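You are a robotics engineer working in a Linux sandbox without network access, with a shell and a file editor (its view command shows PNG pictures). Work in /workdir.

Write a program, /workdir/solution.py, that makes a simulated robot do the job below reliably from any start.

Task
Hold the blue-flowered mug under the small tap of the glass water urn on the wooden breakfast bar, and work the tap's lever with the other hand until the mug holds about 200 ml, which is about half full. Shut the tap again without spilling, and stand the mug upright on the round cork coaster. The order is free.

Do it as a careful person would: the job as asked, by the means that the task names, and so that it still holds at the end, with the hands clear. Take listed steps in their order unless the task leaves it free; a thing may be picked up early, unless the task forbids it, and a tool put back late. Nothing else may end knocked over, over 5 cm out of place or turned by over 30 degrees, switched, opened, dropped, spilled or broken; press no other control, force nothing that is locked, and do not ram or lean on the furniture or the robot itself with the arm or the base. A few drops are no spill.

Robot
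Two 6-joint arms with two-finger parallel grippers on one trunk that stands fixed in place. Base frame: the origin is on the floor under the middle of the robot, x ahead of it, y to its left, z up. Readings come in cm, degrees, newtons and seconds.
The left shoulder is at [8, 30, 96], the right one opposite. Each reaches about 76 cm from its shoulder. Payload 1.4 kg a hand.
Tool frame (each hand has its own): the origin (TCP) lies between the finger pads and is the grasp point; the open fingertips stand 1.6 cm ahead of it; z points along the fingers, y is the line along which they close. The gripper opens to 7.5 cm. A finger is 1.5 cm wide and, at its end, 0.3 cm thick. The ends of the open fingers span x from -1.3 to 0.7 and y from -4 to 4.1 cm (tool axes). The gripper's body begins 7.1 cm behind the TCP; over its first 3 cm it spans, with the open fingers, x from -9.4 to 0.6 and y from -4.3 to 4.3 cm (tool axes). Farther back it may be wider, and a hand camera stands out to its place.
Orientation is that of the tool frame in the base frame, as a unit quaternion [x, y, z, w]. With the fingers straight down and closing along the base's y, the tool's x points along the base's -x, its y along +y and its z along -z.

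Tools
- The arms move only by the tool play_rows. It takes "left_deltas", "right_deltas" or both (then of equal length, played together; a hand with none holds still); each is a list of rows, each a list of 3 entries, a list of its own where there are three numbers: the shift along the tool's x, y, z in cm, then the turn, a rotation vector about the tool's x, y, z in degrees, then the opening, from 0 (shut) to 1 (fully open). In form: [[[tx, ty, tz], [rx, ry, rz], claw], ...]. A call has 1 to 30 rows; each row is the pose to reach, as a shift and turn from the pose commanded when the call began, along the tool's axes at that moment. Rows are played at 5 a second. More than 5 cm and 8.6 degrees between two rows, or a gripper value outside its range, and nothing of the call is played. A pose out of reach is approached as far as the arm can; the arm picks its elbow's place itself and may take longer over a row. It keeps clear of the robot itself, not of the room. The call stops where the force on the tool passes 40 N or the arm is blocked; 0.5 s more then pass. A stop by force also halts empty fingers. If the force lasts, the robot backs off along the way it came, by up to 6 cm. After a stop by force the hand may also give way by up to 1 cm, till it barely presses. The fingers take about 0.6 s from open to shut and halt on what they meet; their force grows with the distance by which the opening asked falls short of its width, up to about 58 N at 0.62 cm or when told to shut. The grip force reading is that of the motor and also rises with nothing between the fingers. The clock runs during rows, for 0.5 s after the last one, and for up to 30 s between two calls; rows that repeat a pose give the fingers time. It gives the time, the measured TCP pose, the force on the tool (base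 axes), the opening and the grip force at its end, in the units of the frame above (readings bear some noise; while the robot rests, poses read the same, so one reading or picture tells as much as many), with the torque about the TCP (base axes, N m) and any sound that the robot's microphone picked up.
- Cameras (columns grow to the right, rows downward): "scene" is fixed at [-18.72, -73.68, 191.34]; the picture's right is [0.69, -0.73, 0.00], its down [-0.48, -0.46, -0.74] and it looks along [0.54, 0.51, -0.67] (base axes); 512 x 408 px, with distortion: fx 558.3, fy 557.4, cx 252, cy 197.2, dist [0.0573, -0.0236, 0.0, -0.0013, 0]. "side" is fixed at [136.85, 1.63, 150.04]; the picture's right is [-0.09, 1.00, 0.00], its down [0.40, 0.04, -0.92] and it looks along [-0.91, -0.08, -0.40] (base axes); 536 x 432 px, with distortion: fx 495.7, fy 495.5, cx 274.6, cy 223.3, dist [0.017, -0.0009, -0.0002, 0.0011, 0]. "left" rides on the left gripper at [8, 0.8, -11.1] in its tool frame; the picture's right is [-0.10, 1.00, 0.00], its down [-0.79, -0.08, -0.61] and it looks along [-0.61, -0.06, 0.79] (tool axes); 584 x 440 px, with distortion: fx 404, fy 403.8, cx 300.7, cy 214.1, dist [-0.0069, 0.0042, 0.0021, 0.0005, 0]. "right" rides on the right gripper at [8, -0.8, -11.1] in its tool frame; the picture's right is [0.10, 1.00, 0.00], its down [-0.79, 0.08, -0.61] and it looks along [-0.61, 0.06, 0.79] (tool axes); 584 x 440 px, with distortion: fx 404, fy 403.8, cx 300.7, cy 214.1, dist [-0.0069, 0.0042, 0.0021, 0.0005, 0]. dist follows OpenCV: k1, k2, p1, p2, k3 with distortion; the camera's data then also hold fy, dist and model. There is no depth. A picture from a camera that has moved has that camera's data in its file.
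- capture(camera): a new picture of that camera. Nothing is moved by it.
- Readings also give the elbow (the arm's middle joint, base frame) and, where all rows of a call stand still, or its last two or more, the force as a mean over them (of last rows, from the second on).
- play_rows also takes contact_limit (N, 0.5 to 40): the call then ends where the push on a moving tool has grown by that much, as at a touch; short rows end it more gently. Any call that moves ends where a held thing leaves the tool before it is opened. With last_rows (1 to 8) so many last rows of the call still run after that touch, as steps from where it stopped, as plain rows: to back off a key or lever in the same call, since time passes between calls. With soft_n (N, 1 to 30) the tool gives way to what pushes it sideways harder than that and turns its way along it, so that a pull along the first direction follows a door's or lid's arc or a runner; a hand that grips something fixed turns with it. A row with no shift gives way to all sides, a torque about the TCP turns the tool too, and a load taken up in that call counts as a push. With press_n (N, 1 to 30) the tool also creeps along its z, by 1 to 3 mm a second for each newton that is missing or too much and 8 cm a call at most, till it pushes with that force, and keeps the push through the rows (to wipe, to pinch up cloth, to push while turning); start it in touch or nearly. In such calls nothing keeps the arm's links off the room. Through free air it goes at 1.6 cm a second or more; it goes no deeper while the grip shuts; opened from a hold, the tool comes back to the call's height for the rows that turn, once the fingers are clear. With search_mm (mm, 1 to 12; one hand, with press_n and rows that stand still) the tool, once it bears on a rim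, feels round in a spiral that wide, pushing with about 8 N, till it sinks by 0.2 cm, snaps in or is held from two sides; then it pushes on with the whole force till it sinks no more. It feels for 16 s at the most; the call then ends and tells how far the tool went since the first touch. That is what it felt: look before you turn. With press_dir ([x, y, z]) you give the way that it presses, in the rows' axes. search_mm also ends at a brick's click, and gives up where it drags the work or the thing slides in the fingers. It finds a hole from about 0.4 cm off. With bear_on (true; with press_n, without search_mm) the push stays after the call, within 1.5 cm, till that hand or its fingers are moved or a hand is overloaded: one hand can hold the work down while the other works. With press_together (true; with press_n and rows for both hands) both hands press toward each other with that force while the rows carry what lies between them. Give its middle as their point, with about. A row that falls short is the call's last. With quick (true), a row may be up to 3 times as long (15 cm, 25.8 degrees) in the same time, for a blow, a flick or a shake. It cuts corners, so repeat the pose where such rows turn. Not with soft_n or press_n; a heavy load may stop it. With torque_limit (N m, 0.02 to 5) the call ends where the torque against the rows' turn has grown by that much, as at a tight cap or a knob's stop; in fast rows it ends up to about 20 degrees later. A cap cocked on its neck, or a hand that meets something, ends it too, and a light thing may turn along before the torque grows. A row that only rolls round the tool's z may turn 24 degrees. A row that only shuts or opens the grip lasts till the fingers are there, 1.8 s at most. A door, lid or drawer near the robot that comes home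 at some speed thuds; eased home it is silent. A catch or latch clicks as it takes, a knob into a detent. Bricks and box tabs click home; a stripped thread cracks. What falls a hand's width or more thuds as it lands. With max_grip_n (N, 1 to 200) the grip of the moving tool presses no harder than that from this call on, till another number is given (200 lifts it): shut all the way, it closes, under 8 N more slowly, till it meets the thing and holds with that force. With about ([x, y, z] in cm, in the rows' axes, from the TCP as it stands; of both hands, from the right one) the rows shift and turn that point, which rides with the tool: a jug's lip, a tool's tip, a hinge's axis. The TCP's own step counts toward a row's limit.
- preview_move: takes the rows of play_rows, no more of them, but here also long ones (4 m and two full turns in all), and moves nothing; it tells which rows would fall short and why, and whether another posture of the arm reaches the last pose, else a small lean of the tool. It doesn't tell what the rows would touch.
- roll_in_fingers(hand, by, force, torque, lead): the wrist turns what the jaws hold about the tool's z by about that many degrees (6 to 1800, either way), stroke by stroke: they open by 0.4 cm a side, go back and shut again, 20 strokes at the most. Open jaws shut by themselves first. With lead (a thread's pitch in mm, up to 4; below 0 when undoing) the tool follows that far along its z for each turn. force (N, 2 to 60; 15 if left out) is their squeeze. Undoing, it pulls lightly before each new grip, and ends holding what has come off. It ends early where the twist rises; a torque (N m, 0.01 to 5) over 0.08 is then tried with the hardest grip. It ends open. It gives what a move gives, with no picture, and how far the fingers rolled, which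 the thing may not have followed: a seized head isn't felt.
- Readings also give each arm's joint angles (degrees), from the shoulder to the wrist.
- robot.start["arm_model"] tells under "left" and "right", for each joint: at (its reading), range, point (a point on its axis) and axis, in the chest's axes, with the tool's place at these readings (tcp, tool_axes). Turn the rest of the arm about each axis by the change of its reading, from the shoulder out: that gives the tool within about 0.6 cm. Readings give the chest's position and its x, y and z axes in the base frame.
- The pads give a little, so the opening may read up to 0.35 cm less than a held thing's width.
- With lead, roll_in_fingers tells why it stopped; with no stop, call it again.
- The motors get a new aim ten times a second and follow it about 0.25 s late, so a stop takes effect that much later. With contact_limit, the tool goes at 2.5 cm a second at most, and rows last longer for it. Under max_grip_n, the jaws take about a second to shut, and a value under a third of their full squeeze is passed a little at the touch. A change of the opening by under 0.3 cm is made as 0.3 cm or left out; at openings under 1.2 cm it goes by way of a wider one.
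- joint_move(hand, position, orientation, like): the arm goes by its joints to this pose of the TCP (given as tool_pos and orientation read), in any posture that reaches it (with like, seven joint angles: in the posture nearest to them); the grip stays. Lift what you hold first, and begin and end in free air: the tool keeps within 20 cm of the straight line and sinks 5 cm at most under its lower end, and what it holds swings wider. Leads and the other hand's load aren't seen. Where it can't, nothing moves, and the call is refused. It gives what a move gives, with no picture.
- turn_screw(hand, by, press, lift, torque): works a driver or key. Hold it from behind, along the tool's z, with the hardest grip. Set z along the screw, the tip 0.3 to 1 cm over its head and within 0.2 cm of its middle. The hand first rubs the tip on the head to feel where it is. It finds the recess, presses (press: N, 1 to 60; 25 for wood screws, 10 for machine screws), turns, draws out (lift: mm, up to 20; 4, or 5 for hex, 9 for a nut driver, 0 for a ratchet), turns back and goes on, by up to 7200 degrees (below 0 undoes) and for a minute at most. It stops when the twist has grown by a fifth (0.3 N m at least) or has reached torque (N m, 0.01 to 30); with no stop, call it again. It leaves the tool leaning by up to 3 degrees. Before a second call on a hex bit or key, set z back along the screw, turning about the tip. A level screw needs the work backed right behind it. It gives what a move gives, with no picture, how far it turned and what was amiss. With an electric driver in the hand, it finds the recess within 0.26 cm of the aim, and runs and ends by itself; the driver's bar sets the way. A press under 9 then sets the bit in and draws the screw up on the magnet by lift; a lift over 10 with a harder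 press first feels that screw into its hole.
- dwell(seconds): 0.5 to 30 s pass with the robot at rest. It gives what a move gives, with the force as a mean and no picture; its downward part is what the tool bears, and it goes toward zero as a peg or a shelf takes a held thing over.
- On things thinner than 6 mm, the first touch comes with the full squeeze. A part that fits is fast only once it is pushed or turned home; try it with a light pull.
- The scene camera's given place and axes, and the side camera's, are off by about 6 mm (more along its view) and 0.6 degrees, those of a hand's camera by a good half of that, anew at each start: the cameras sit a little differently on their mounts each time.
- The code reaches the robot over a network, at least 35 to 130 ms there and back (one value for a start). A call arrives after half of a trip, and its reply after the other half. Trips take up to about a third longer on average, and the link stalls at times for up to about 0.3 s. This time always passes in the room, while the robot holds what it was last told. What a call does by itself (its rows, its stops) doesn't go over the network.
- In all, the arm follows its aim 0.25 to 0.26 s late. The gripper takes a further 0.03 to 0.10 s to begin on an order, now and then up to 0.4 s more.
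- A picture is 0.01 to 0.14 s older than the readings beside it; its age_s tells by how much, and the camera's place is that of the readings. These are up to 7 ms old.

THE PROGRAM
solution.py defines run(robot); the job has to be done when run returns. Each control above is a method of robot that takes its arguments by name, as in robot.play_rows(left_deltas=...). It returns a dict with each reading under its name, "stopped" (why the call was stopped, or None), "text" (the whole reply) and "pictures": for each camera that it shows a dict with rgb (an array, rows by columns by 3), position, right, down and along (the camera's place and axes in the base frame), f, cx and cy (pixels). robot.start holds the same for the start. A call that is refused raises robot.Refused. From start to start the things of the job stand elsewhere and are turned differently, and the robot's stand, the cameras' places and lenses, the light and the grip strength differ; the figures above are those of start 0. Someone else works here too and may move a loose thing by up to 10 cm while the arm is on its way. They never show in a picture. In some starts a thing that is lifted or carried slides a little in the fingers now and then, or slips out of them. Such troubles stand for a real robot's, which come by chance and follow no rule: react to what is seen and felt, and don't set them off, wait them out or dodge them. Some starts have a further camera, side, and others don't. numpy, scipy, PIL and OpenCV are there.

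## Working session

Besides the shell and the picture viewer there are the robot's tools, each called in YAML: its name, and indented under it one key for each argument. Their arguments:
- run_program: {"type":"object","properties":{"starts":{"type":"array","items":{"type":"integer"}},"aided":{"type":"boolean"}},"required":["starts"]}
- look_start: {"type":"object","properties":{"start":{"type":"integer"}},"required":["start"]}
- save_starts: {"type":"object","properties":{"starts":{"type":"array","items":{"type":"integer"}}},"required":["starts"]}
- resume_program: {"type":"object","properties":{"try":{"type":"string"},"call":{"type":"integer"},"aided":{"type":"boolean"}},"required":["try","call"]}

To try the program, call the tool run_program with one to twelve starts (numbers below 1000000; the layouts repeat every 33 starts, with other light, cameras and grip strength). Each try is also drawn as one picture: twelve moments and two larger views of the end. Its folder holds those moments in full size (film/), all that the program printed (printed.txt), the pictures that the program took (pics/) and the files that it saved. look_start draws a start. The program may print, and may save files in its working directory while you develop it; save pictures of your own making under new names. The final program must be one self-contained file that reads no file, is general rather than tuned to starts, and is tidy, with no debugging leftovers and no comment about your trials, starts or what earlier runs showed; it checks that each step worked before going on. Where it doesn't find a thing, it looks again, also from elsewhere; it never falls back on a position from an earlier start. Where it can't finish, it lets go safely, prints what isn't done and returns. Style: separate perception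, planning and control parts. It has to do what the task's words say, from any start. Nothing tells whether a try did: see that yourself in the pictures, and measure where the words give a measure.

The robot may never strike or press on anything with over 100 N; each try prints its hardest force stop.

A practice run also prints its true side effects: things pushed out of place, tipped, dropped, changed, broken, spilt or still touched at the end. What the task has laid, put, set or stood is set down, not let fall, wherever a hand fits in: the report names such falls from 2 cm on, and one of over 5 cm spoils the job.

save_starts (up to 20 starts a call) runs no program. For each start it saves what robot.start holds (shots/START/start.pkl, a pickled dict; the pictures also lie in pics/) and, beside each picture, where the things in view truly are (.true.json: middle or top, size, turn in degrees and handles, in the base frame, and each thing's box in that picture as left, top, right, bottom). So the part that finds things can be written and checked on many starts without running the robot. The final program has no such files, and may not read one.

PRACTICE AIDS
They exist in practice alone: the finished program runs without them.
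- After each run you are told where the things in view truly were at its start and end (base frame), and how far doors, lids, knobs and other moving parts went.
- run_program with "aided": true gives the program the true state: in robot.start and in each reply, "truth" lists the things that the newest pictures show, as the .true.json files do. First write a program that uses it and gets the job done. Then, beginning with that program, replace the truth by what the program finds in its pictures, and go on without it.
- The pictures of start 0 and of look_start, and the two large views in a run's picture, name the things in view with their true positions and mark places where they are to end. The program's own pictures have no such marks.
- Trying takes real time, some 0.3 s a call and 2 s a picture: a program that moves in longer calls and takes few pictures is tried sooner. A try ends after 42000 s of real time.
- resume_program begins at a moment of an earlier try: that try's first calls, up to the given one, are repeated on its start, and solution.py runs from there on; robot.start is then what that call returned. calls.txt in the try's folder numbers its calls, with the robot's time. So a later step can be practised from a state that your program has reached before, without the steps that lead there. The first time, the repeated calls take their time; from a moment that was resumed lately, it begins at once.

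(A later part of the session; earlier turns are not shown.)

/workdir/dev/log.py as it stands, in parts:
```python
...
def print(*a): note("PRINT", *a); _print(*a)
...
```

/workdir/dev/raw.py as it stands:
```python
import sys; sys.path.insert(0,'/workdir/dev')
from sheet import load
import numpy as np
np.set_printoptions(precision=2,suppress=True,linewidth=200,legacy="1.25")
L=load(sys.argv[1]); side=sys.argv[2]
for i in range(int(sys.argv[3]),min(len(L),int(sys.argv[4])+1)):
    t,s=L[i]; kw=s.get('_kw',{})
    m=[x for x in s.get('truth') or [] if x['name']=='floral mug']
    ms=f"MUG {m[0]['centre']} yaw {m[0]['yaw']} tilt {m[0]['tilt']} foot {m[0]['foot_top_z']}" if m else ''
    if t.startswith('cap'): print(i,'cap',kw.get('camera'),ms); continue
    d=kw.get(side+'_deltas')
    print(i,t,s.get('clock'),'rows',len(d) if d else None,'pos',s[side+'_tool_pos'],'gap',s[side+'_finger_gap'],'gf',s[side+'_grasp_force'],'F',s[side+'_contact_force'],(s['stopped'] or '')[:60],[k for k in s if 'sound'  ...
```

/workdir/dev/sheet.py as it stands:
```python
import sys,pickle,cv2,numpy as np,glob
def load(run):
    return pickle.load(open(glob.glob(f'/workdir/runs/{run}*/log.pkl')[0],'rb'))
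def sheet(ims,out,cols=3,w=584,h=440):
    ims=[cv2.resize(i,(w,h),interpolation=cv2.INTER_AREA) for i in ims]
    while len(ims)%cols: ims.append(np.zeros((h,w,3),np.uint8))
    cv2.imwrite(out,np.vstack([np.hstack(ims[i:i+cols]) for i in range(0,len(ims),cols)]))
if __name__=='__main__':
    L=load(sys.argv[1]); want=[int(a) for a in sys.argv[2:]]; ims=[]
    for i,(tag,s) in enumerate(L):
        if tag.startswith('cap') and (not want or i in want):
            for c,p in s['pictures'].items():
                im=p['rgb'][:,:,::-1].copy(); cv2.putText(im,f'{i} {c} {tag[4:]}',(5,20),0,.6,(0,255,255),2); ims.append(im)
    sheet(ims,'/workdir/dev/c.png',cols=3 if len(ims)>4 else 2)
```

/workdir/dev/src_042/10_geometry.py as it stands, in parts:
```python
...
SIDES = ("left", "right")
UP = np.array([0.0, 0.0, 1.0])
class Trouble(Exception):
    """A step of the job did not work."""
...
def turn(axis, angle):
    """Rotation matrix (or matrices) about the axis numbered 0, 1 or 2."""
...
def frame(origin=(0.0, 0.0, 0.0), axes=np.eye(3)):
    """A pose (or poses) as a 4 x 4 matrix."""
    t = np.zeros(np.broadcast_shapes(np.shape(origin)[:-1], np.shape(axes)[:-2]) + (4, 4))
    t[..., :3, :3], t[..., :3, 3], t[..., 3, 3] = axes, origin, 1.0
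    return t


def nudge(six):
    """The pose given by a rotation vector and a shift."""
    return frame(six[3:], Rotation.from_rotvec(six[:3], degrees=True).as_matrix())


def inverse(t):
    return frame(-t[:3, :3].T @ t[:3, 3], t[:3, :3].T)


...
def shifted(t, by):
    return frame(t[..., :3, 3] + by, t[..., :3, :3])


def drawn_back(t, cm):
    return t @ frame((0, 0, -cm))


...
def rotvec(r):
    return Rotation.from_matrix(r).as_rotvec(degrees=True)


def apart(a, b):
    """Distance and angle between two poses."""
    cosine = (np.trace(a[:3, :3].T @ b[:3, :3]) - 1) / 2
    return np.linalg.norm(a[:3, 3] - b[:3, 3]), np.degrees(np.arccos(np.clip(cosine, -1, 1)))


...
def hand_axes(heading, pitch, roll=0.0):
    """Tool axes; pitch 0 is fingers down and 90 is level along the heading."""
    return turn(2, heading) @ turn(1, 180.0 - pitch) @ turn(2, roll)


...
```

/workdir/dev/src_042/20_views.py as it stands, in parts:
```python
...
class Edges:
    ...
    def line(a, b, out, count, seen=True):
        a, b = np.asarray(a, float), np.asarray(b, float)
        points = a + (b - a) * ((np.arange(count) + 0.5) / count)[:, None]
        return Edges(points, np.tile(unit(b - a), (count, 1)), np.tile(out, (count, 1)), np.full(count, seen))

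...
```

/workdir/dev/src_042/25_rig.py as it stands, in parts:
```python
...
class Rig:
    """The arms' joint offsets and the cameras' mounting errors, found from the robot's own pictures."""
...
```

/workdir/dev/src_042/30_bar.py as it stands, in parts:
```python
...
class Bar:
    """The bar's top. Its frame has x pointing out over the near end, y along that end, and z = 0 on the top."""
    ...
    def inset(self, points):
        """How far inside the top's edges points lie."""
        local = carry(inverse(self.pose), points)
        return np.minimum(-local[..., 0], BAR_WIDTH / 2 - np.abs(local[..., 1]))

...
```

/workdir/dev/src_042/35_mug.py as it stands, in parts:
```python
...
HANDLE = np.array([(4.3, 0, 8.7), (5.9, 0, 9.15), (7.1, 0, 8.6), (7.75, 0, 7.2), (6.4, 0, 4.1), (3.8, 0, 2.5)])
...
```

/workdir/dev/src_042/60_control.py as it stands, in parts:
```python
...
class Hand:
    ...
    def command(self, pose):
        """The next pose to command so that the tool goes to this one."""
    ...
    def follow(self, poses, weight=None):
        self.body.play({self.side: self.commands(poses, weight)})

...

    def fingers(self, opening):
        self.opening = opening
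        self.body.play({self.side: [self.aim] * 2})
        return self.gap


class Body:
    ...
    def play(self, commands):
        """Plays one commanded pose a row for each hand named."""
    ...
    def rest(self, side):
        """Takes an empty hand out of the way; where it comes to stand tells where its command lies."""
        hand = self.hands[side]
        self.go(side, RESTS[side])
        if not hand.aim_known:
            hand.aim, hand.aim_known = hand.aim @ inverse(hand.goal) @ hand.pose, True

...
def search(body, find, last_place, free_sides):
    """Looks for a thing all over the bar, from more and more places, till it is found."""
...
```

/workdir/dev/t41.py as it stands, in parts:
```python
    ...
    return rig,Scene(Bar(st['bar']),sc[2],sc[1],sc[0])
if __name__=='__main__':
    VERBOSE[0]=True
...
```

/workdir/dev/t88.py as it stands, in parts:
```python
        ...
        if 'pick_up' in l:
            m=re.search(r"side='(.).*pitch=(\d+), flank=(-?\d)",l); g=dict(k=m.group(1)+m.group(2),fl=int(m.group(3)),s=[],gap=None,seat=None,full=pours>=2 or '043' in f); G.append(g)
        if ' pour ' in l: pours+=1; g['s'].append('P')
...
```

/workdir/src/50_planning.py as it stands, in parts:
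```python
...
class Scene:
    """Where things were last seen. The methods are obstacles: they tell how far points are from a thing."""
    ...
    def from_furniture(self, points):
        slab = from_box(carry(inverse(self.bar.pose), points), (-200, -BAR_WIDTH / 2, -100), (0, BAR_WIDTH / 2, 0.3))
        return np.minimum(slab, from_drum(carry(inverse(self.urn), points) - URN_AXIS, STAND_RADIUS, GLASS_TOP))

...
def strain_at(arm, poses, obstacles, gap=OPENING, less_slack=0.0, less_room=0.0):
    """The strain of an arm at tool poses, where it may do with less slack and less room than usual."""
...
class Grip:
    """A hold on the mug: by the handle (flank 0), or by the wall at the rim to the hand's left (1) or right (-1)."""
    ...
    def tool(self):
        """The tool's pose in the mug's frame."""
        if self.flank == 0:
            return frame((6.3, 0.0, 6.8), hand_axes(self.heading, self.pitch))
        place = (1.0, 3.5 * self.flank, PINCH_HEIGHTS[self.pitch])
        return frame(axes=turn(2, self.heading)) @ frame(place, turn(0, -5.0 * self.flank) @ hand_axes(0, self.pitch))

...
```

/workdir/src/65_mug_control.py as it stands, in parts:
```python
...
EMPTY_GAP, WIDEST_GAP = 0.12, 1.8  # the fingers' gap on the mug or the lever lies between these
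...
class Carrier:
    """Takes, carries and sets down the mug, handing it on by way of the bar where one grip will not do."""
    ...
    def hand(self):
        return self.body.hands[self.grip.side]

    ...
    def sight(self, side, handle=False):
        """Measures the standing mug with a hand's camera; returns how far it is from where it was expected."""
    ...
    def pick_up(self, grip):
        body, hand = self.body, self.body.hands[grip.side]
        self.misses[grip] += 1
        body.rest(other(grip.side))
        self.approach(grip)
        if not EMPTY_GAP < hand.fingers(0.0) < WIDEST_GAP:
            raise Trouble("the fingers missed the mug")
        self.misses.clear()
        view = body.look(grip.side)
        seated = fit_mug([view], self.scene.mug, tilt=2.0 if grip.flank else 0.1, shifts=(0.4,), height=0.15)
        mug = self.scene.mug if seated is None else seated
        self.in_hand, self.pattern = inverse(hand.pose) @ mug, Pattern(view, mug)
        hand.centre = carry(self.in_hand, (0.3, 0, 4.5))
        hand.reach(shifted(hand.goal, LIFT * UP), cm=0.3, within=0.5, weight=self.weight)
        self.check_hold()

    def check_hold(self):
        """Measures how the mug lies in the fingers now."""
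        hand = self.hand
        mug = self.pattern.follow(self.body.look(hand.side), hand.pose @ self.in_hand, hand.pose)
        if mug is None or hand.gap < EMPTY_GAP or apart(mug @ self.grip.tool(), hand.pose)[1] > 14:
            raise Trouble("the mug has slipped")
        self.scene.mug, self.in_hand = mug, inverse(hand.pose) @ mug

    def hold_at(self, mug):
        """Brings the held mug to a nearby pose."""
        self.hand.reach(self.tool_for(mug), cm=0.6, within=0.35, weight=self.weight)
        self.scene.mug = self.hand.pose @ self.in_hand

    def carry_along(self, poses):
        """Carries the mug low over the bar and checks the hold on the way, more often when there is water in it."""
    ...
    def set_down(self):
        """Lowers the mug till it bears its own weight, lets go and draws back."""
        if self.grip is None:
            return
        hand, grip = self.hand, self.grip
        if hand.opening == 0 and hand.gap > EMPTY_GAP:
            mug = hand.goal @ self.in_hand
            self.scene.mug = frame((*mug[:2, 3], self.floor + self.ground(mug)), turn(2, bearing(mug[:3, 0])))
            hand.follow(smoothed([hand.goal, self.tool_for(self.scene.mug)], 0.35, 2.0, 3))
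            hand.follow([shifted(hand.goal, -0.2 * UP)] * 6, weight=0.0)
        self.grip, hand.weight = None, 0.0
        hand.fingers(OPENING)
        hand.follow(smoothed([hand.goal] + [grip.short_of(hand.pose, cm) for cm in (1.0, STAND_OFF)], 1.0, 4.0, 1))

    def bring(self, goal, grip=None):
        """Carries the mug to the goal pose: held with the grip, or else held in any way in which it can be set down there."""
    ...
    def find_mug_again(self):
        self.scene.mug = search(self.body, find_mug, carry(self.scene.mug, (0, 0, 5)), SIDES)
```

```bash
cd /workdir; cat > dev/t89.py <<'EOF'
exec(open('/workdir/dev/lib.py').read())
for run in ('042_start286','042_start269','042_start284'):
    st=pickle.load(open(f'/workdir/runs/{run}/rig.pkl','rb')); L=load(run); rig=Rig(L[0][1]); m=[x for x in st['marks'] if x[3]][-1][3]
    sc=Scene(Bar(st['bar']),m[2],m[1],m[0]); print(run,sc.urn[:3,3],sc.coaster, sc.bar.inset(np.array([49.19,10.47,95])))
    for side in SIDES:
      best=[]
      for x in range(44,80,2):
        for y in range(-30,32,2):
            p=np.array([x,y,95.]); ins=sc.bar.inset(p); off=sc.from_furniture(p+8*UP)-4.2; co=np.linalg.norm(p-sc.coaster)
            if ins>7 and off>2.5 and co>8.5:
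                yaws=np.arange(0,360,10.); c=sum(strain_at(rig.arms[side],drawn_back(frame(p,turn(2,yaws))@Grip(side,pi).tool(),b),[sc.from_furniture,sc.from_tap]) for pi in (55,65) for b in (0,9))
                if np.isfinite(c.min()): best.append((round(c.min(),1),x,y,yaws[c.argmin()],round(ins,1),round(off,1),round(co,1)))
      print(side,sorted(best,key=lambda b:b[0]-b[4]/2)[:6])
EOF
cd dev; python3 t89.py | sed 's/np.float64//g'
```

```text
042_start286 [55.46  6.51 94.76] [51.96 24.05 95.53] 0.7205780729486051
left [((0.0), 62, 22, (130.0), (12.0), (2.6), (10.3)), ((0.0), 60, -10, (150.0), (11.5), (3.9), (35.0)), ((0.0), 62, 24, (130.0), (10.0), (3.9), (10.1)), ((0.0), 64, 24, (160.0), (10.0), (3.9), (12.1)), ((0.0), 66, 24, (140.0), (10.0), (3.7), (14.1)), ((0.0), 68, 24, (140.0), (10.0), (3.6), (16.1))]
right [((0.0), 62, -10, (160.0), (12.0), (3.3), (35.5)), ((0.0), 64, -10, (170.0), (12.0), (2.8), (36.1)), ((0.0), 60, -10, (160.0), (11.5), (3.9), (35.0)), ((0.0), 60, -12, (160.0), (10.0), (3.9), (36.9)), ((0.0), 62, -12, (160.0), (10.0), (3.9), (37.4)), ((0.0), 64, -12, (160.0), (10.0), (3.9), (38.0))]
042_start269 [52.98  2.23 94.63] [55.77 21.8  95.51] 4.5709398532462515
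left [((0.4), 58, -14, (150.0), (13.0), (3.7), (35.9)), ((0.0), 56, -14, (150.0), (11.4), (4.0), (35.8)), ((0.0), 56, -12, (160.0), (11.4), (2.9), (33.8)), ((0.2), 56, -16, (140.0), (11.0), (4.0), (37.8)), ((0.7), 72, 18, (160.0), (11.0), (3.2), (16.7)), ((0.0), 54, -16, (140.0), (9.4), (4.0), (37.8))]
right [((0.0), 58, -14, (160.0), (13.0), (3.7), (35.9)), ((0.0), 60, -14, (160.0), (13.0), (2.9), (36.1)), ((0.7), 70, -14, (200.0), (13.0), (2.8), (38.5)), ((0.0), 56, -14, (160.0), (11.4), (4.0), (35.8)), ((0.0), 56, -12, (160.0), (11.4), (2.9), (33.8)), ((0.8), 72, -14, (200.0), (13.0), (3.4), (39.3))]
042_start284 [53.62 -1.29 94.55] [51.5  14.48 95.49] 4.960877472834554
left [((0.4), 56, -16, (150.0), (11.8), (3.7), (30.8)), ((0.0), 54, -18, (140.0), (9.8), (3.8), (32.6)), ((0.0), 54, -16, (150.0), (9.8), (3.8), (30.6)), ((0.0), 54, -14, (160.0), (9.8), (3.4), (28.6)), ((0.0), 60, 16, (130.0), (7.9), (3.8), (8.7)), ((0.0), 62, 16, (130.0), (7.9), (3.6), (10.6))]
right [((0.0), 60, -18, (160.0), (14.1), (3.7), (33.6)), ((0.1), 62, -18, (180.0), (14.1), (3.2), (34.1)), ((0.0), 58, -18, (160.0), (13.8), (3.8), (33.1)), ((0.0), 58, -16, (160.0), (13.8), (2.7), (31.2)), ((0.5), 64, -18, (230.0), (14.1), (2.8), (34.8)), ((0.7), 66, -18, (230.0), (14.1), (2.7), (35.6))]
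```

```bash
cd /workdir; python3 - <<'EOF'
p='/workdir/src/65_mug_control.py'; s=open(p).read()
old=s[s.index("        if mug is None or hand.gap < EMPTY_GAP or apart"):s.index("    def hold_at")]
new='''        if mug is None or hand.gap < EMPTY_GAP:
            raise Trouble("the mug has slipped")
        self.scene.mug, self.in_hand = mug, inverse(hand.pose) @ mug
        if apart(mug @ self.grip.tool(), hand.pose)[1] > 14:
            raise Trouble("the mug has slid too far in the fingers")

'''
s=s.replace(old,new); open(p,'w').write(s)
EOF
cat > dev/e22.py <<'EOF'


POINT = [6.3, 6.8]
_tool = Grip.tool
def _t(self):
    return frame((POINT[0], 0.0, POINT[1]), hand_axes(self.heading, self.pitch)) if self.flank == 0 else _tool(self)
Grip.tool = _t
VARIANTS = [(7.3, 7.0, 55), (7.2, 5.8, 55), (6.6, 5.0, 55), (5.9, 4.2, 55), (6.5, 8.3, 55), (7.2, 8.0, 55), (6.3, 6.0, 55), (6.3, 6.8, 55)] * 2
SETUP = True


def go(robot, body):
    c = Carrier(body); c.water = 205.0; scene = body.scene
    home = frame((63.0, 23.0, 95.0), turn(2, 135))
    body.rest("left"); c.find_mug_again()
    for _ in range(5 * SETUP):
        try:
            c.bring(home, Grip("left", 55)); c.set_down(); break
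        except Trouble as t:
            print("setup", t); c.set_down(); body.rest("left"); c.find_mug_again()
    for x, z, pitch in VARIANTS:
        POINT[:] = x, z
        grip = Grip("left", pitch); out = []; gap = None
        slide = lambda: out.append(round(rotvec((grip.tool() @ c.in_hand)[:3, :3])[1], 1))
        try:
            c.pick_up(grip); gap = c.hand.gap; out.append((grip.tool() @ c.in_hand)[:3, 3]); slide()
            for way in ((3, 1, 0), (0, 0, 0)):
                c.carry_along([shifted(home, way)]); slide()
        except Trouble as t:
            out.append(str(t))
        print("RESULT", x, z, pitch, gap, out)
        c.set_down()
        try:
            c.sight("left", handle=True)
        except Trouble:
            body.rest("left"); c.find_mug_again()
EOF
python3 dev/mkres.py 042_start286 284 e22.py; tail -2 runs/042_start286/calls.txt
```

```text
283 468.9 s capture
284 472.7 s play_rows
```

resume_program:
  try: "042_start286"
  call: 284
  aided: true

```text
start 286: the program ran to its end; ended at 1000 s after 481 calls; force stops 0; side effects: coaster tipped; coaster on the floor; spilled 4 ml or g; coaster was pushed out of place; coaster was dropped, not set down; something was spilt; picture: runs/046_start286/film.png
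truly, at the start (base frame, cm): floral mug middle [59.9, -14.3, 100.0], turned 167.0 degrees; cork coaster middle [53.3, 23.7, 95.3], turned 8.0 degrees; water filter urn tap middle [54.6, 6.0, 113.1], turned to 0.0 degrees (shut 0.0, open 80.0)
truly, at the end (base frame, cm): floral mug middle [62.2, 28.3, 100.0], turned 121.0 degrees; cork coaster middle [70.4, 131.3, 4.6], turned 51.0 degrees; water filter urn tap middle [54.6, 6.0, 113.1], turned to 0.0 degrees (shut 0.0, open 80.0); water filter urn middle [66.2, 6.0, 107.5], turned -90.0 degrees
truly, parts that move: water filter urn tap turns from 0 (shut) to 80 (open) degrees: 0 at the start, 0 to 0 on the way, 0 at the end
setup the mug has slid too far in the fingers
RESULT 7.3 7.0 55 0.83 [array([-0.1 , -0.24, -0.  ]), 0.6, 0.3, 0.4]
RESULT 7.2 5.8 55 0.79 [array([ 0.31, -0.07, -0.44]), -1.3, -1.8, -5.6]
RESULT 6.6 5.0 55 0.77 [array([ 0.27, -0.09, -0.29]), -1.3, -1.2, -2.7]
RESULT 5.9 4.2 55 0.81 [array([ 0.34,  0.  , -0.76]), -8.4, -9.3, -10.0]
RESULT 6.5 8.3 55 0.83 [array([ 0.29, -0.09, -0.22]), -1.3, 'the mug has slipped']
RESULT 7.2 8.0 55 0.83 [array([ 1.41, -0.03, -1.29]), -9.9, 'the mug has slid too far in the fingers']
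RESULT 6.3 6.0 55 0.77 [array([ 0.18, -0.16,  0.29]), -2.7, -3.2, -3.1]
RESULT 6.3 6.8 55 0.74 [array([ 0.43,  0.  , -0.62]), -3.3, -3.4, -3.5]
RESULT 7.3 7.0 55 0.83 [array([ 0.13, -0.19, -0.08]), -0.7, -0.5, -0.5]
RESULT 7.2 5.8 55 0.79 [array([ 0.56, -0.12, -0.68]), -5.9, -6.2, -5.4]
RESULT 6.6 5.0 55 None ['the mug has slipped']
RESULT 5.9 4.2 55 0.79 [array([ 0.4 , -0.04, -0.91]), -5.5, -8.0, -8.0]
RESULT 6.5 8.3 55 0.83 [array([ 1.19, -0.06, -1.05]), -7.9, -11.7, 'the mug has slid too far in the fingers']
RESULT 7.2 8.0 55 0.81 [array([ 1.27, -0.1 , -1.07]), -8.6, 'the mug has slid too far in the fingers']
RESULT 6.3 6.0 55 0.79 [array([ 1.39, -0.18, -1.29]), -12.8, 'the mug has slid too far in the fingers']
RESULT 6.3 6.8 55 0.79 [array([ 0.46, -0.11, -0.81]), -5.6, 'a move ended early (stopped in row 8 (left hand): the held thing left the tool; the commanded pose is now the measured one)']
```

```bash
cd /workdir; python3 - <<'EOF'
import pickle,numpy as np
L=pickle.load(open('runs/046_start286/log.pkl','rb')); last=None
for i,(t,s) in enumerate(L):
    for x in s.get('truth') or []:
        if x['name']=='cork coaster':
            c=np.array(x['centre'])
            if last is None or np.linalg.norm(c-last)>0.3: print(i,s.get('clock'),c); last=c
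EOF
grep -n "SOUND\|STOP\|RESULT\|pick_up\|setup" runs/046_start286/out.txt | cut -c1-170
```

```text
0 472.2 [54.9 31.6 95.3]
360 877.6 [48.6 36.4 95.1]
364 879.6 [42.5 92.9  5. ]
365 None [45.6 99.5  5.2]
366 None [ 51.3 108.7   5.3]
367 None [ 55.9 114.3   5. ]
368 882.1 [ 70.5 131.3   4.6]
15:#9 [490.1] pick_up Grip(side='left', pitch=55, flank=0, heading=180.0)
40:PRINT setup the mug has slid too far in the fingers
56:#37 [537.6] pick_up Grip(side='left', pitch=55, flank=0, heading=180.0)
88:#62 [568.9] pick_up Grip(side='left', pitch=55, flank=0, heading=180.0)
120:PRINT RESULT 7.3 7.0 55 0.83 [array([-0.1 , -0.24, -0.  ]), 0.6, 0.3, 0.4]
132:#94 [600.5] pick_up Grip(side='left', pitch=55, flank=0, heading=180.0)
164:PRINT RESULT 7.2 5.8 55 0.79 [array([ 0.31, -0.07, -0.44]), -1.3, -1.8, -5.6]
176:#122 [629.6] pick_up Grip(side='left', pitch=55, flank=0, heading=180.0)
208:PRINT RESULT 6.6 5.0 55 0.77 [array([ 0.27, -0.09, -0.29]), -1.3, -1.2, -2.7]
220:#149 [657.9] pick_up Grip(side='left', pitch=55, flank=0, heading=180.0)
252:PRINT RESULT 5.9 4.2 55 0.81 [array([ 0.34,  0.  , -0.76]), -8.4, -9.3, -10.0]
264:#175 [684.3] pick_up Grip(side='left', pitch=55, flank=0, heading=180.0)
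289:PRINT RESULT 6.5 8.3 55 0.83 [array([ 0.29, -0.09, -0.22]), -1.3, 'the mug has slipped']
301:#197 [706.8] pick_up Grip(side='left', pitch=55, flank=0, heading=180.0)
326:PRINT RESULT 7.2 8.0 55 0.83 [array([ 1.41, -0.03, -1.29]), -9.9, 'the mug has slid too far in the fingers']
338:#220 [729.8] pick_up Grip(side='left', pitch=55, flank=0, heading=180.0)
370:PRINT RESULT 6.3 6.0 55 0.77 [array([ 0.18, -0.16,  0.29]), -2.7, -3.2, -3.1]
382:#251 [762.4] pick_up Grip(side='left', pitch=55, flank=0, heading=180.0)
414:PRINT RESULT 6.3 6.8 55 0.74 [array([ 0.43,  0.  , -0.62]), -3.3, -3.4, -3.5]
426:#281 [793.9] pick_up Grip(side='left', pitch=55, flank=0, heading=180.0)
458:PRINT RESULT 7.3 7.0 55 0.83 [array([ 0.13, -0.19, -0.08]), -0.7, -0.5, -0.5]
470:#310 [823.0] pick_up Grip(side='left', pitch=55, flank=0, heading=180.0)
502:PRINT RESULT 7.2 5.8 55 0.79 [array([ 0.56, -0.12, -0.68]), -5.9, -6.2, -5.4]
514:#337 [850.9] pick_up Grip(side='left', pitch=55, flank=0, heading=180.0)
535:PRINT RESULT 6.6 5.0 55 None ['the mug has slipped']
547:#363 [877.6] pick_up Grip(side='left', pitch=55, flank=0, heading=180.0)
548:SOUND 364 ['heard: thud']
580:PRINT RESULT 5.9 4.2 55 0.79 [array([ 0.4 , -0.04, -0.91]), -5.5, -8.0, -8.0]
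592:#393 [909.0] pick_up Grip(side='left', pitch=55, flank=0, heading=180.0)
622:PRINT RESULT 6.5 8.3 55 0.83 [array([ 1.19, -0.06, -1.05]), -7.9, -11.7, 'the mug has slid too far in the fingers']
634:#420 [935.8] pick_up Grip(side='left', pitch=55, flank=0, heading=180.0)
659:PRINT RESULT 7.2 8.0 55 0.81 [array([ 1.27, -0.1 , -1.07]), -8.6, 'the mug has slid too far in the fingers']
671:#440 [957.2] pick_up Grip(side='left', pitch=55, flank=0, heading=180.0)
696:PRINT RESULT 6.3 6.0 55 0.79 [array([ 1.39, -0.18, -1.29]), -12.8, 'the mug has slid too far in the fingers']
708:#462 [979.9] pick_up Grip(side='left', pitch=55, flank=0, heading=180.0)
731:STOP 476 stopped in row 8 (left hand): the held thing left the tool; the commanded pose is now the measured one
732:PRINT RESULT 6.3 6.8 55 0.79 [array([ 0.46, -0.11, -0.81]), -5.6, 'a move ended early (stopped in row 8 (left hand): the held thing left the tool; the commanded pose 
```

```bash
cd /workdir; sed -n 514,548p runs/046_start286/out.txt | grep -v "look s\|fit_mug" | cut -c1-190; grep "TRUE \[" runs/042_start286/out.txt | cut -c1-140; cd dev; python3 sheet.py 046 90 340 349 356 360 364
```

```text
#337 [850.9] pick_up Grip(side='left', pitch=55, flank=0, heading=180.0)
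  #339 [852.8] look left TRUE mug [64.11 22.49 95.  ] yaw 135.0 tilt 0 lever -0.0
   handle 0.0 0.74 0.12
  #341 [852.8] sight [62.99 22.83 94.82] yaw 134 tilt 0.0
  #344 [857.4] reach left err [-0.11 -0.21 -0.19] 0.3 trim [ 0.09  0.05 -0.33  0.29 -0.27  0.11]
  #345 [857.4] look left TRUE mug [64.11 22.49 95.  ] yaw 135.0 tilt 0 lever -0.0
  #345 [857.4] sight [63.16 22.63 94.85] yaw 134 tilt 0.0
  #348 [861.5] reach left err [-0.03  0.08 -0.15] 0.4 trim [ 0.35 -0.07 -0.44  0.3  -0.21 -0.02]
  #349 [862.9] fingers left 0.0 gap 0.77 F [-0.7, -0.4, -0.2] off [0.05 0.14 0.09]
  #350 [862.9] look left TRUE mug [64.14 22.51 95.  ] yaw 136.0 tilt 0 lever -0.0
  #355 [869.2] reach left err [ 0.73 -0.21  1.43] 3.9 trim [0.1  2.25 1.35 2.3  2.23 0.09]
  #356 [869.2] look left TRUE mug [64.19 22.86 95.  ] yaw 134.0 tilt 0 lever 0.0
   pattern [ 0.2   4.37  1.16 -0.1  -0.11 -0.03] -0.04 513
PRINT RESULT 6.6 5.0 55 None ['the mug has slipped']
#356 [869.2] set_down
  #359 [874.3] fingers left 4.4 gap 4.39 F [-4.7, -0.7, -0.7] off [-0.98  0.13 -3.38]
  #361 [877.6] look left TRUE mug [64.69 22.76 95.  ] yaw 134.0 tilt 0 lever 0.0
   handle -1.0 0.62 0.1
  #363 [877.6] sight [63.35 23.51 94.62] yaw 133 tilt 0.0
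#363 [877.6] pick_up Grip(side='left', pitch=55, flank=0, heading=180.0)
SOUND 364 ['heard: thud']
  #274 [450.5] coaster_in [51.96 24.05 95.53] mug [52.4  23.83 97.04] TRUE [53.3, 23.7, 95.3]
  #283 [468.9] coaster_in [52.44 24.68 95.49] mug [51.96 24.05 95.47] TRUE [53.3, 23.7, 95.3]
```

View /workdir/dev/c.png

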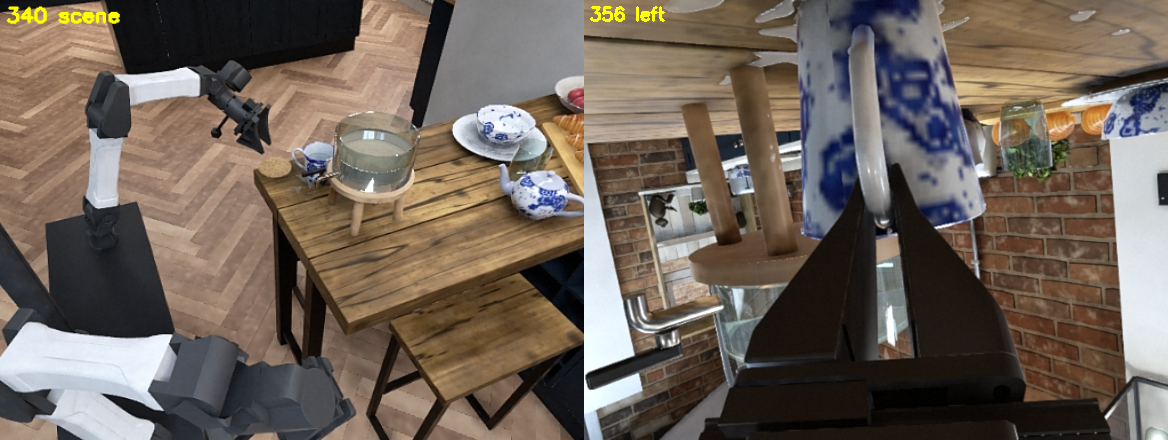

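```bash
cd /workdir; python3 - <<'EOF'
import pickle,numpy as np
L=pickle.load(open('runs/046_start286/log.pkl','rb'))
for i in (0,3,6,12,20,40,60,350,356,361):
    t,s=L[i]; print(i,t,[(x['name'],x['centre']) for x in s.get('truth') or [] if 'coaster' in x['name'] or 'mug' in x['name']])
EOF
cd dev; python3 raw.py 046 left 348 360 | cut -c1-200
```

```text
0 start [('floral mug', [51.4, 25.6, 100.0]), ('cork coaster', [54.9, 31.6, 95.3])]
3 cap: [('floral mug', [51.4, 25.6, 100.0]), ('cork coaster', [54.9, 31.6, 95.3])]
6 cap: [('floral mug', [51.4, 25.6, 100.0]), ('cork coaster', [54.9, 31.6, 95.3])]
12 cap: [('floral mug', [51.4, 25.6, 100.0]), ('cork coaster', [54.9, 31.6, 95.3])]
20 cap: [('floral mug', [51.3, 25.6, 100.0]), ('cork coaster', [54.9, 31.6, 95.3])]
40 cap: [('floral mug', [55.3, 26.0, 100.6]), ('cork coaster', [54.9, 31.8, 95.4])]
60 play_rows [('floral mug', [63.4, 23.5, 100.7]), ('cork coaster', [54.8, 31.8, 95.3])]
350 cap: [('floral mug', [62.7, 23.9, 100.0]), ('cork coaster', [54.8, 31.8, 95.3])]
356 cap: [('floral mug', [62.8, 24.3, 100.0]), ('cork coaster', [54.8, 31.8, 95.3])]
361 cap: [('floral mug', [63.3, 24.2, 100.0]), ('cork coaster', [48.6, 36.4, 95.1])]
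348 play_rows 861.5 rows 2 pos [59.02, 27.48, 100.38] gap 4.39 gf 0.2 F [-3.1, -0.8, -2.1]  [] MUG [62.7, 23.9, 100.0] yaw 135.0 tilt 0 foot [95.0, 105.0]
349 play_rows 862.9 rows 2 pos [59.1, 27.54, 100.63] gap 0.77 gf 49.9 F [-0.7, -0.4, -0.2]  [] MUG [62.7, 23.9, 100.0] yaw 136.0 tilt 0 foot [95.0, 105.0]
350 cap left MUG [62.7, 23.9, 100.0] yaw 136.0 tilt 0 foot [95.0, 105.0]
351 play_rows 865.1 rows 7 pos [59.24, 27.5, 102.03] gap 0.77 gf 49.8 F [-5.9, -1.7, -8.6]  [] MUG [62.8, 24.0, 101.1] yaw 135.0 tilt 2 foot [95.8, 106.4]
352 play_rows 866.2 rows 2 pos [59.74, 26.77, 104.89] gap 0.79 gf 50.0 F [7.1, 2.0, -0.2]  [] MUG [62.5, 24.3, 100.4] yaw 133.0 tilt 5 foot [94.7, 106.1]
353 play_rows 867.2 rows 2 pos [59.82, 26.81, 104.68] gap 0.79 gf 50.5 F [-7.1, -0.9, -0.4]  [] MUG [62.5, 24.3, 100.4] yaw 133.0 tilt 5 foot [94.7, 106.1]
354 play_rows 868.2 rows 2 pos [59.94, 27.0, 104.16] gap 0.79 gf 49.7 F [-0.8, 1.3, 3.0]  [] MUG [62.8, 24.3, 100.1] yaw 134.0 tilt 1 foot [95.0, 105.3]
355 play_rows 869.2 rows 2 pos [59.99, 27.04, 103.92] gap 0.79 gf 49.9 F [-6.4, 1.0, 1.0]  [] MUG [62.8, 24.3, 100.0] yaw 134.0 tilt 0 foot [95.0, 105.0]
356 cap left MUG [62.8, 24.3, 100.0] yaw 134.0 tilt 0 foot [95.0, 105.0]
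357 play_rows 871.3 rows 7 pos [60.45, 26.96, 103.86] gap 0.79 gf 50.4 F [1.5, 1.8, 8.1]  [] MUG [63.3, 24.2, 100.0] yaw 134.0 tilt 0 foot [95.0, 105.0]
358 play_rows 873.1 rows 6 pos [60.45, 27.05, 103.66] gap 0.79 gf 49.8 F [-4.3, -0.3, 9.3]  [] MUG [63.3, 24.2, 100.0] yaw 134.0 tilt 0 foot [95.0, 105.0]
359 play_rows 874.3 rows 2 pos [58.13, 27.53, 96.99] gap 4.39 gf 0.0 F [-4.7, -0.7, -0.7]  [] MUG [63.3, 24.2, 100.0] yaw 134.0 tilt 0 foot [95.0, 105.0]
360 play_rows 877.6 rows 13 pos [51.4, 34.13, 97.15] gap 4.41 gf 0.1 F [6.1, 0.0, 1.8]  [] MUG [63.3, 24.2, 100.0] yaw 134.0 tilt 0 foot [95.0, 105.0]
```

```bash
cd /workdir; python3 - <<'EOF'
p='/workdir/src/60_control.py'; s=open(p).read()
s=s.replace('''    def fingers(self, opening):''','''    def unload(self, goal):
        """Goes to the goal while all that the command has been given for the load fades away."""
        commands = []
        for rows_left in range(6, 0, -1):
            self.weight -= self.weight / rows_left
            self.trim -= self.trim / rows_left
            commands.append(self.command(goal))
        self.body.play({self.side: commands})

    def fingers(self, opening):''')
open(p,'w').write(s)
p='/workdir/src/65_mug_control.py'; s=open(p).read()
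s=s.replace('''            hand.follow([shifted(hand.goal, -0.2 * UP)] * 6, weight=0.0)
        self.grip, hand.weight = None, 0.0
''','''        hand.unload(shifted(hand.goal, -0.2 * UP))
        self.grip = None
''')
open(p,'w').write(s)
p='/workdir/dev/e22.py'; s=open(p).read()
import re
s=re.sub(r'VARIANTS = .*','VARIANTS = [(7.3, 7.0, 65), (7.7, 7.0, 55), (7.3, 6.5, 55), (7.3, 7.5, 55), (6.9, 7.0, 55), (7.7, 7.0, 65), (6.9, 6.9, 65), (7.3, 7.0, 55)] * 3',s).replace('SETUP = True','SETUP = False')
open(p,'w').write(s)
EOF
sed -n '/def set_down/,/def bring/p' src/65_mug_control.py; sed -n 120,133p runs/046_start286/out.txt | cut -c1-120; python3 dev/mkres.py 046_start286 91 e22.py 042_start286; sed -n 373,378p runs/046_start286/calls.txt
```

```text
    def set_down(self):
        """Lowers the mug till it bears its own weight, lets go and draws back."""
        if self.grip is None:
            return
        hand, grip = self.hand, self.grip
        if hand.opening == 0 and hand.gap > EMPTY_GAP:
            mug = hand.goal @ self.in_hand
            self.scene.mug = frame((*mug[:2, 3], self.floor + self.ground(mug)), turn(2, bearing(mug[:3, 0])))
            hand.follow(smoothed([hand.goal, self.tool_for(self.scene.mug)], 0.35, 2.0, 3))
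        hand.unload(shifted(hand.goal, -0.2 * UP))
        self.grip = None
        hand.fingers(OPENING)
        hand.follow(smoothed([hand.goal] + [grip.short_of(hand.pose, cm) for cm in (1.0, STAND_OFF)], 1.0, 4.0, 1))

    def bring(self, goal, grip=None):
PRINT RESULT 7.3 7.0 55 0.83 [array([-0.1 , -0.24, -0.  ]), 0.6, 0.3, 0.4]
#87 [592.8] set_down
  #90 [597.9] fingers left 4.4 gap 4.43 F [4.8, 1.0, 2.3] off [ 0.19 -0.14  0.25]
  #92 [600.5] look left TRUE mug [64.26 22.54 95.  ] yaw 137.0 tilt 0 lever -0.0
   fit_mug ['left'] [-0.    0.    0.28 -0.22  0.1 ] 0.88 74 1.0 44.0
  #93 [600.5] look scene TRUE mug [64.26 22.54 95.  ] yaw 137.0 tilt 0 lever -0.0
  #94 [600.5] look side TRUE mug [64.26 22.54 95.  ] yaw 137.0 tilt 0 lever -0.0
   fit_mug ['left'] [-0.    0.    0.01 -0.    0.  ] 0.89 74 1.0 44.0
   fit_mug ['scene'] [ 0.   -0.   -0.26  0.08 -0.01] 0.63 53 1.0 36.0
   fit_mug ['side'] [-0.   -0.   -1.3  -0.   -0.05] 0.63 73 1.0 48.0
   handle 1.0 0.72 0.03
  #94 [600.5] sight [62.95 23.35 94.94] yaw 136 tilt 0.0
#94 [600.5] pick_up Grip(side='left', pitch=55, flank=0, heading=180.0)
  #96 [602.1] look left TRUE mug [64.26 22.54 95.  ] yaw 137.0 tilt 0 lever -0.0
373 596.6 s play_rows
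374 597.9 s play_rows
375 600.5 s play_rows
376 600.6 s capture
377 600.7 s capture
378 600.8 s capture
```

```bash
cd /workdir; python3 - <<'EOF'
p='/workdir/src/65_mug_control.py'; s=open(p).read()
s=s.replace('''        hand.unload(shifted(hand.goal, -0.2 * UP))
        self.grip = None
''','''            hand.unload(shifted(hand.goal, -0.2 * UP))
        self.grip, hand.weight, hand.trim = None, 0.0, np.zeros(6)
''')
open(p,'w').write(s)
EOF
python3 dev/mkres.py 046_start286 91 e22.py 042_start286
```

```text
(no output)
```

resume_program:
  try: "046_start286"
  call: 375
  aided: true

```text
start 286: the program ran to its end; ended at 1255 s after 604 calls; force stops 0; side effects: spilled 10 ml or g; coaster was pushed out of place; something was spilt; picture: runs/047_start286/film.png
truly, at the start (base frame, cm): floral mug middle [59.9, -14.3, 100.0], turned 167.0 degrees; cork coaster middle [53.3, 23.7, 95.3], turned 8.0 degrees; water filter urn tap middle [54.6, 6.0, 113.1], turned to 0.0 degrees (shut 0.0, open 80.0)
truly, at the end (base frame, cm): floral mug middle [64.6, 26.9, 100.0], turned 134.0 degrees; cork coaster middle [54.8, 32.6, 95.3], turned 1.0 degrees; water filter urn tap middle [54.6, 6.0, 113.1], turned to -0.0 degrees (shut 0.0, open 80.0); water filter urn middle [66.2, 6.0, 107.5], turned -90.0 degrees
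truly, parts that move: water filter urn tap turns from 0 (shut) to 80 (open) degrees: 0 at the start, 0 to 0 on the way, -0 at the end
RESULT 7.3 7.0 65 0.83 [array([ 0.15, -0.06, -0.07]), 0.1, -0.1, 0.2]
RESULT 7.7 7.0 55 0.83 [array([ 1.13, -0.04, -1.12]), -9.5, 'the mug has slid too far in the fingers']
RESULT 7.3 6.5 55 0.81 [array([ 0.43, -0.08, -0.46]), -2.8, -5.9, -8.9]
RESULT 7.3 7.5 55 0.83 [array([ 0.19, -0.04, -0.15]), 0.0, -0.2, -0.2]
RESULT 6.9 7.0 55 0.79 [array([ 0.09, -0.08, -0.02]), -0.4, -7.9, -8.3]
RESULT 7.7 7.0 65 0.83 [array([ 1.35, -0.09, -1.37]), -10.2, 'the mug has slid too far in the fingers']
RESULT 6.9 6.9 65 0.83 [array([ 0.13,  0.16, -0.17]), -0.4, 0.0, 0.0]
RESULT 7.3 7.0 55 0.81 [array([-0.01, -0.22,  0.04]), 0.2, 0.4, -0.0]
RESULT 7.3 7.0 65 0.81 [array([-0.12, -0.16,  0.02]), 0.1, -0.2, -3.6]
RESULT 7.7 7.0 55 0.83 [array([ 1.83, -0.08, -2.01]), -13.8, 'the mug has slid too far in the fingers']
RESULT 7.3 6.5 55 0.83 [array([ 0.47, -0.11, -0.68]), -4.3, -8.0, -10.6]
RESULT 7.3 7.5 55 None ['a move ended early (stopped in row 7 (left hand): the held thing left the tool; the commanded pose is now the measured one)']
RESULT 6.9 7.0 55 None ['a move ended early (stopped in row 2 (left hand): the held thing left the tool; the commanded pose is now the measured one)']
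RESULT 7.7 7.0 65 None ['the mug has slipped']
RESULT 6.9 6.9 65 0.79 [array([ 0.13, -0.12,  0.15]), 0.1, -2.5, -2.7]
RESULT 7.3 7.0 55 0.83 [array([ 0.11,  0.05, -0.02]), 0.1, 0.1, -0.5]
RESULT 7.3 7.0 65 0.83 [array([0.28, 0.09, 0.05]), -0.1, -0.0, -0.1]
RESULT 7.7 7.0 55 0.83 [array([ 1.34,  0.  , -1.47]), -9.8, 'the mug has slid too far in the fingers']
RESULT 7.3 6.5 55 0.79 [array([ 0.83, -0.02, -0.42]), -6.5, -6.9, -6.8]
RESULT 7.3 7.5 55 0.81 [array([ 0.02, -0.09,  0.03]), 0.5, 0.4, 0.2]
RESULT 6.9 7.0 55 0.79 [array([ 0.14, -0.12,  0.05]), -0.0, -0.9, -1.1]
RESULT 7.7 7.0 65 0.83 [array([ 1.48, -0.05, -1.55]), -12.1, 'a move ended early (stopped in row 6 (left hand): the held thing left the tool; the commanded pose is now the measured one)']
RESULT 6.9 6.9 65 0.83 [array([ 1.11, -0.01, -1.5 ]), -9.7, -10.9, 'the mug has slid too far in the fingers']
RESULT 7.3 7.0 55 0.83 [array([ 0.49,  0.03, -0.93]), -6.3, 'the mug has slipped']
```

```bash
cd /workdir; cat > dev/t90.py <<'EOF'
exec(open('/workdir/dev/lib.py').read())
import re
num=lambda s:[float(x) for x in re.findall(r'-?\d+\.?\d*(?:e-?\d+)?',s)]
def trials(run):
    T=[]; g=None
    for l in open(f'/workdir/runs/{run}/out.txt'):
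        if 'pick_up' in l:
            m=re.search(r"pitch=(\d+), flank=(-?\d)",l); g=dict(pitch=int(m.group(1)),fl=int(m.group(2)),pat=[],hold=[],pt=(6.3,6.8),gap=None,out=False); T.append(g)
        elif g is None: pass
        elif ' 0.0 gap' in l and g['gap'] is None: g['gap']=num(l.split('gap')[1])[0]
        elif 'pattern' in l: g['pat'].append(num(l))
        elif 'check_hold' in l: g['hold'].append(num(l.split('in hand')[1]))
        elif 'RESULT' in l: g['pt']=tuple(num(l)[:2])
        elif 'held thing left' in l: g['out']=True
    for g in T:
        if g['fl'] or not g['hold']: continue
        tool=frame((g['pt'][0],0,g['pt'][1]),hand_axes(180,g['pitch'])); h=g['hold'][0]
        inh=inverse(nudge(np.array(g['pat'][0][:6])))@inverse(tool)@nudge(np.r_[h[3:],h[:3]])
        g['tcp']=inverse(inh)[:3,3][[0,2]]; g['slide']=[p[1] for p in g['pat']]; yield g
if __name__=='__main__':
    im=np.full((1000,900,3),255,np.uint8); px=lambda x,z:(int((x-4)*180),int((9.4-z)*180))
    for x in range(4,9): cv2.line(im,px(x,4),px(x,10),(220,220,220)); cv2.putText(im,str(x),px(x,4.0),0,.6,0)
    for z in range(4,10): cv2.line(im,px(4,z),px(9,z),(220,220,220)); cv2.putText(im,str(z),px(4,z),0,.6,0)
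    cv2.polylines(im,[np.array([px(x,z) for x,_,z in HANDLE])],False,(200,150,0),2)
    for run in sys.argv[1:]:
        for g in trials(run):
            s=sum(g['slide']); print(run[:3],g['pt'],g['pitch'],g['tcp'],g['gap'],np.round(g['slide']),g['out'])
            col=(0,160,0) if s<2 else (0,170,255) if s<7 else (0,0,220)
            cv2.circle(im,px(*g['tcp']),8,col,-1 if g['pitch']==55 else 2)
    cv2.imwrite('/workdir/dev/c.png',im)
EOF
cd dev; python3 t90.py 044_start286 045_start286 046_start286 047_start286
```

```text
044 (6.3, 6.8) 65 [6.19 6.75] 0.76 [-0.  4.  1.] False
044 (6.3, 6.8) 55 [6.32 6.83] 0.79 [11. 10.] False
044 (6.3, 6.8) 55 [6.2  7.06] 0.74 [ 0. -0.] False
045 (6.7, 7.0) 55 [6.95 6.86] 0.79 [9. 0. 0. 0.] False
045 (5.8, 7.5) 55 [5.86 7.66] 0.76 [12.  7.] False
046 (6.3, 6.8) 55 [6.37 6.7 ] 0.77 [11.  7.] False
046 (6.3, 6.8) 55 [6.67 6.42] 0.79 [ 0.  0. -0.] False
046 (7.3, 7.0) 55 [7.33 7.08] 0.83 [-0.  0. -0.] False
046 (7.2, 5.8) 55 [7.02 6.07] 0.79 [1. 0. 4.] False
046 (6.6, 5.0) 55 [6.44 5.13] 0.77 [ 1. -0.  2.] False
046 (5.9, 4.2) 55 [6.23 4.02] 0.81 [9. 1. 1.] False
046 (6.5, 8.3) 55 [6.41 8.36] 0.83 [ 1. -0.] False
046 (7.2, 8.0) 55 [7.27 8.1 ] 0.81 [10. 11.] False
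046 (6.3, 6.0) 55 [6.36 5.37] 0.77 [ 3.  0. -0.] False
046 (6.3, 6.8) 55 [6.28 7.06] 0.76 [3. 0. 0.] False
046 (7.3, 7.0) 55 [7.25 6.98] 0.83 [ 1. -0.  0.] False
046 (7.2, 5.8) 55 [7.26 5.72] 0.79 [ 6.  0. -1.] False
046 (5.9, 4.2) 55 [5.9 4.5] 0.79 [ 5.  3. -0.] False
046 (6.5, 8.3) 55 [6.57 8.52] 0.83 [ 8.  4. 12.] False
046 (7.2, 8.0) 55 [7.19 8.05] 0.81 [ 8. 12.] False
046 (6.3, 6.0) 55 [6.33 5.84] 0.77 [13.  9.] False
046 (6.3, 6.8) 55 [6.49 6.92] 0.77 [6.] True
047 (7.3, 7.0) 65 [7.14 7.08] 0.83 [-0.  0. -0.] False
047 (7.7, 7.0) 55 [7.87 6.81] 0.83 [10.  9.] False
047 (7.3, 6.5) 55 [7.17 6.57] 0.81 [3. 3. 3.] False
047 (7.3, 7.5) 55 [7.11 7.65] 0.83 [-0.  0.  0.] False
047 (6.9, 7.0) 55 [6.86 6.97] 0.79 [0. 8. 0.] False
047 (7.7, 7.0) 65 [7.64 7.03] 0.83 [10. 17.] False
047 (6.9, 6.9) 65 [6.81 7.02] 0.83 [ 0. -0. -0.] False
047 (7.3, 7.0) 55 [7.27 6.99] 0.81 [ 0. -0.  0.] False
047 (7.3, 7.0) 65 [7.42 6.98] 0.81 [0. 0. 3.] False
047 (7.7, 7.0) 55 [7.76 7.2 ] 0.81 [13.  4.] False
047 (7.3, 6.5) 55 [7.36 6.61] 0.83 [4. 4. 3.] False
047 (6.9, 6.9) 65 [6.76 6.76] 0.79 [0. 3. 0.] False
047 (7.3, 7.0) 55 [7.18 7.03] 0.83 [-0.  0.  1.] False
047 (7.3, 7.0) 65 [7.03 6.94] 0.83 [ 0. -0.  0.] False
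047 (7.7, 7.0) 55 [7.6  7.12] 0.83 [10.  9.] False
047 (7.3, 6.5) 55 [7.18 6.05] 0.79 [ 7.  0. -0.] False
047 (7.3, 7.5) 55 [7.22 7.53] 0.81 [-0.  0.  0.] False
047 (6.9, 7.0) 55 [6.76 6.95] 0.79 [0. 1. 0.] False
047 (7.7, 7.0) 65 [7.78 6.93] 0.83 [12.] True
047 (6.9, 6.9) 65 [6.95 7.2 ] 0.83 [ 9.  1. 13.] False
047 (7.3, 7.0) 55 [7.66 7.09] 0.83 [ 6. -0.] False
```

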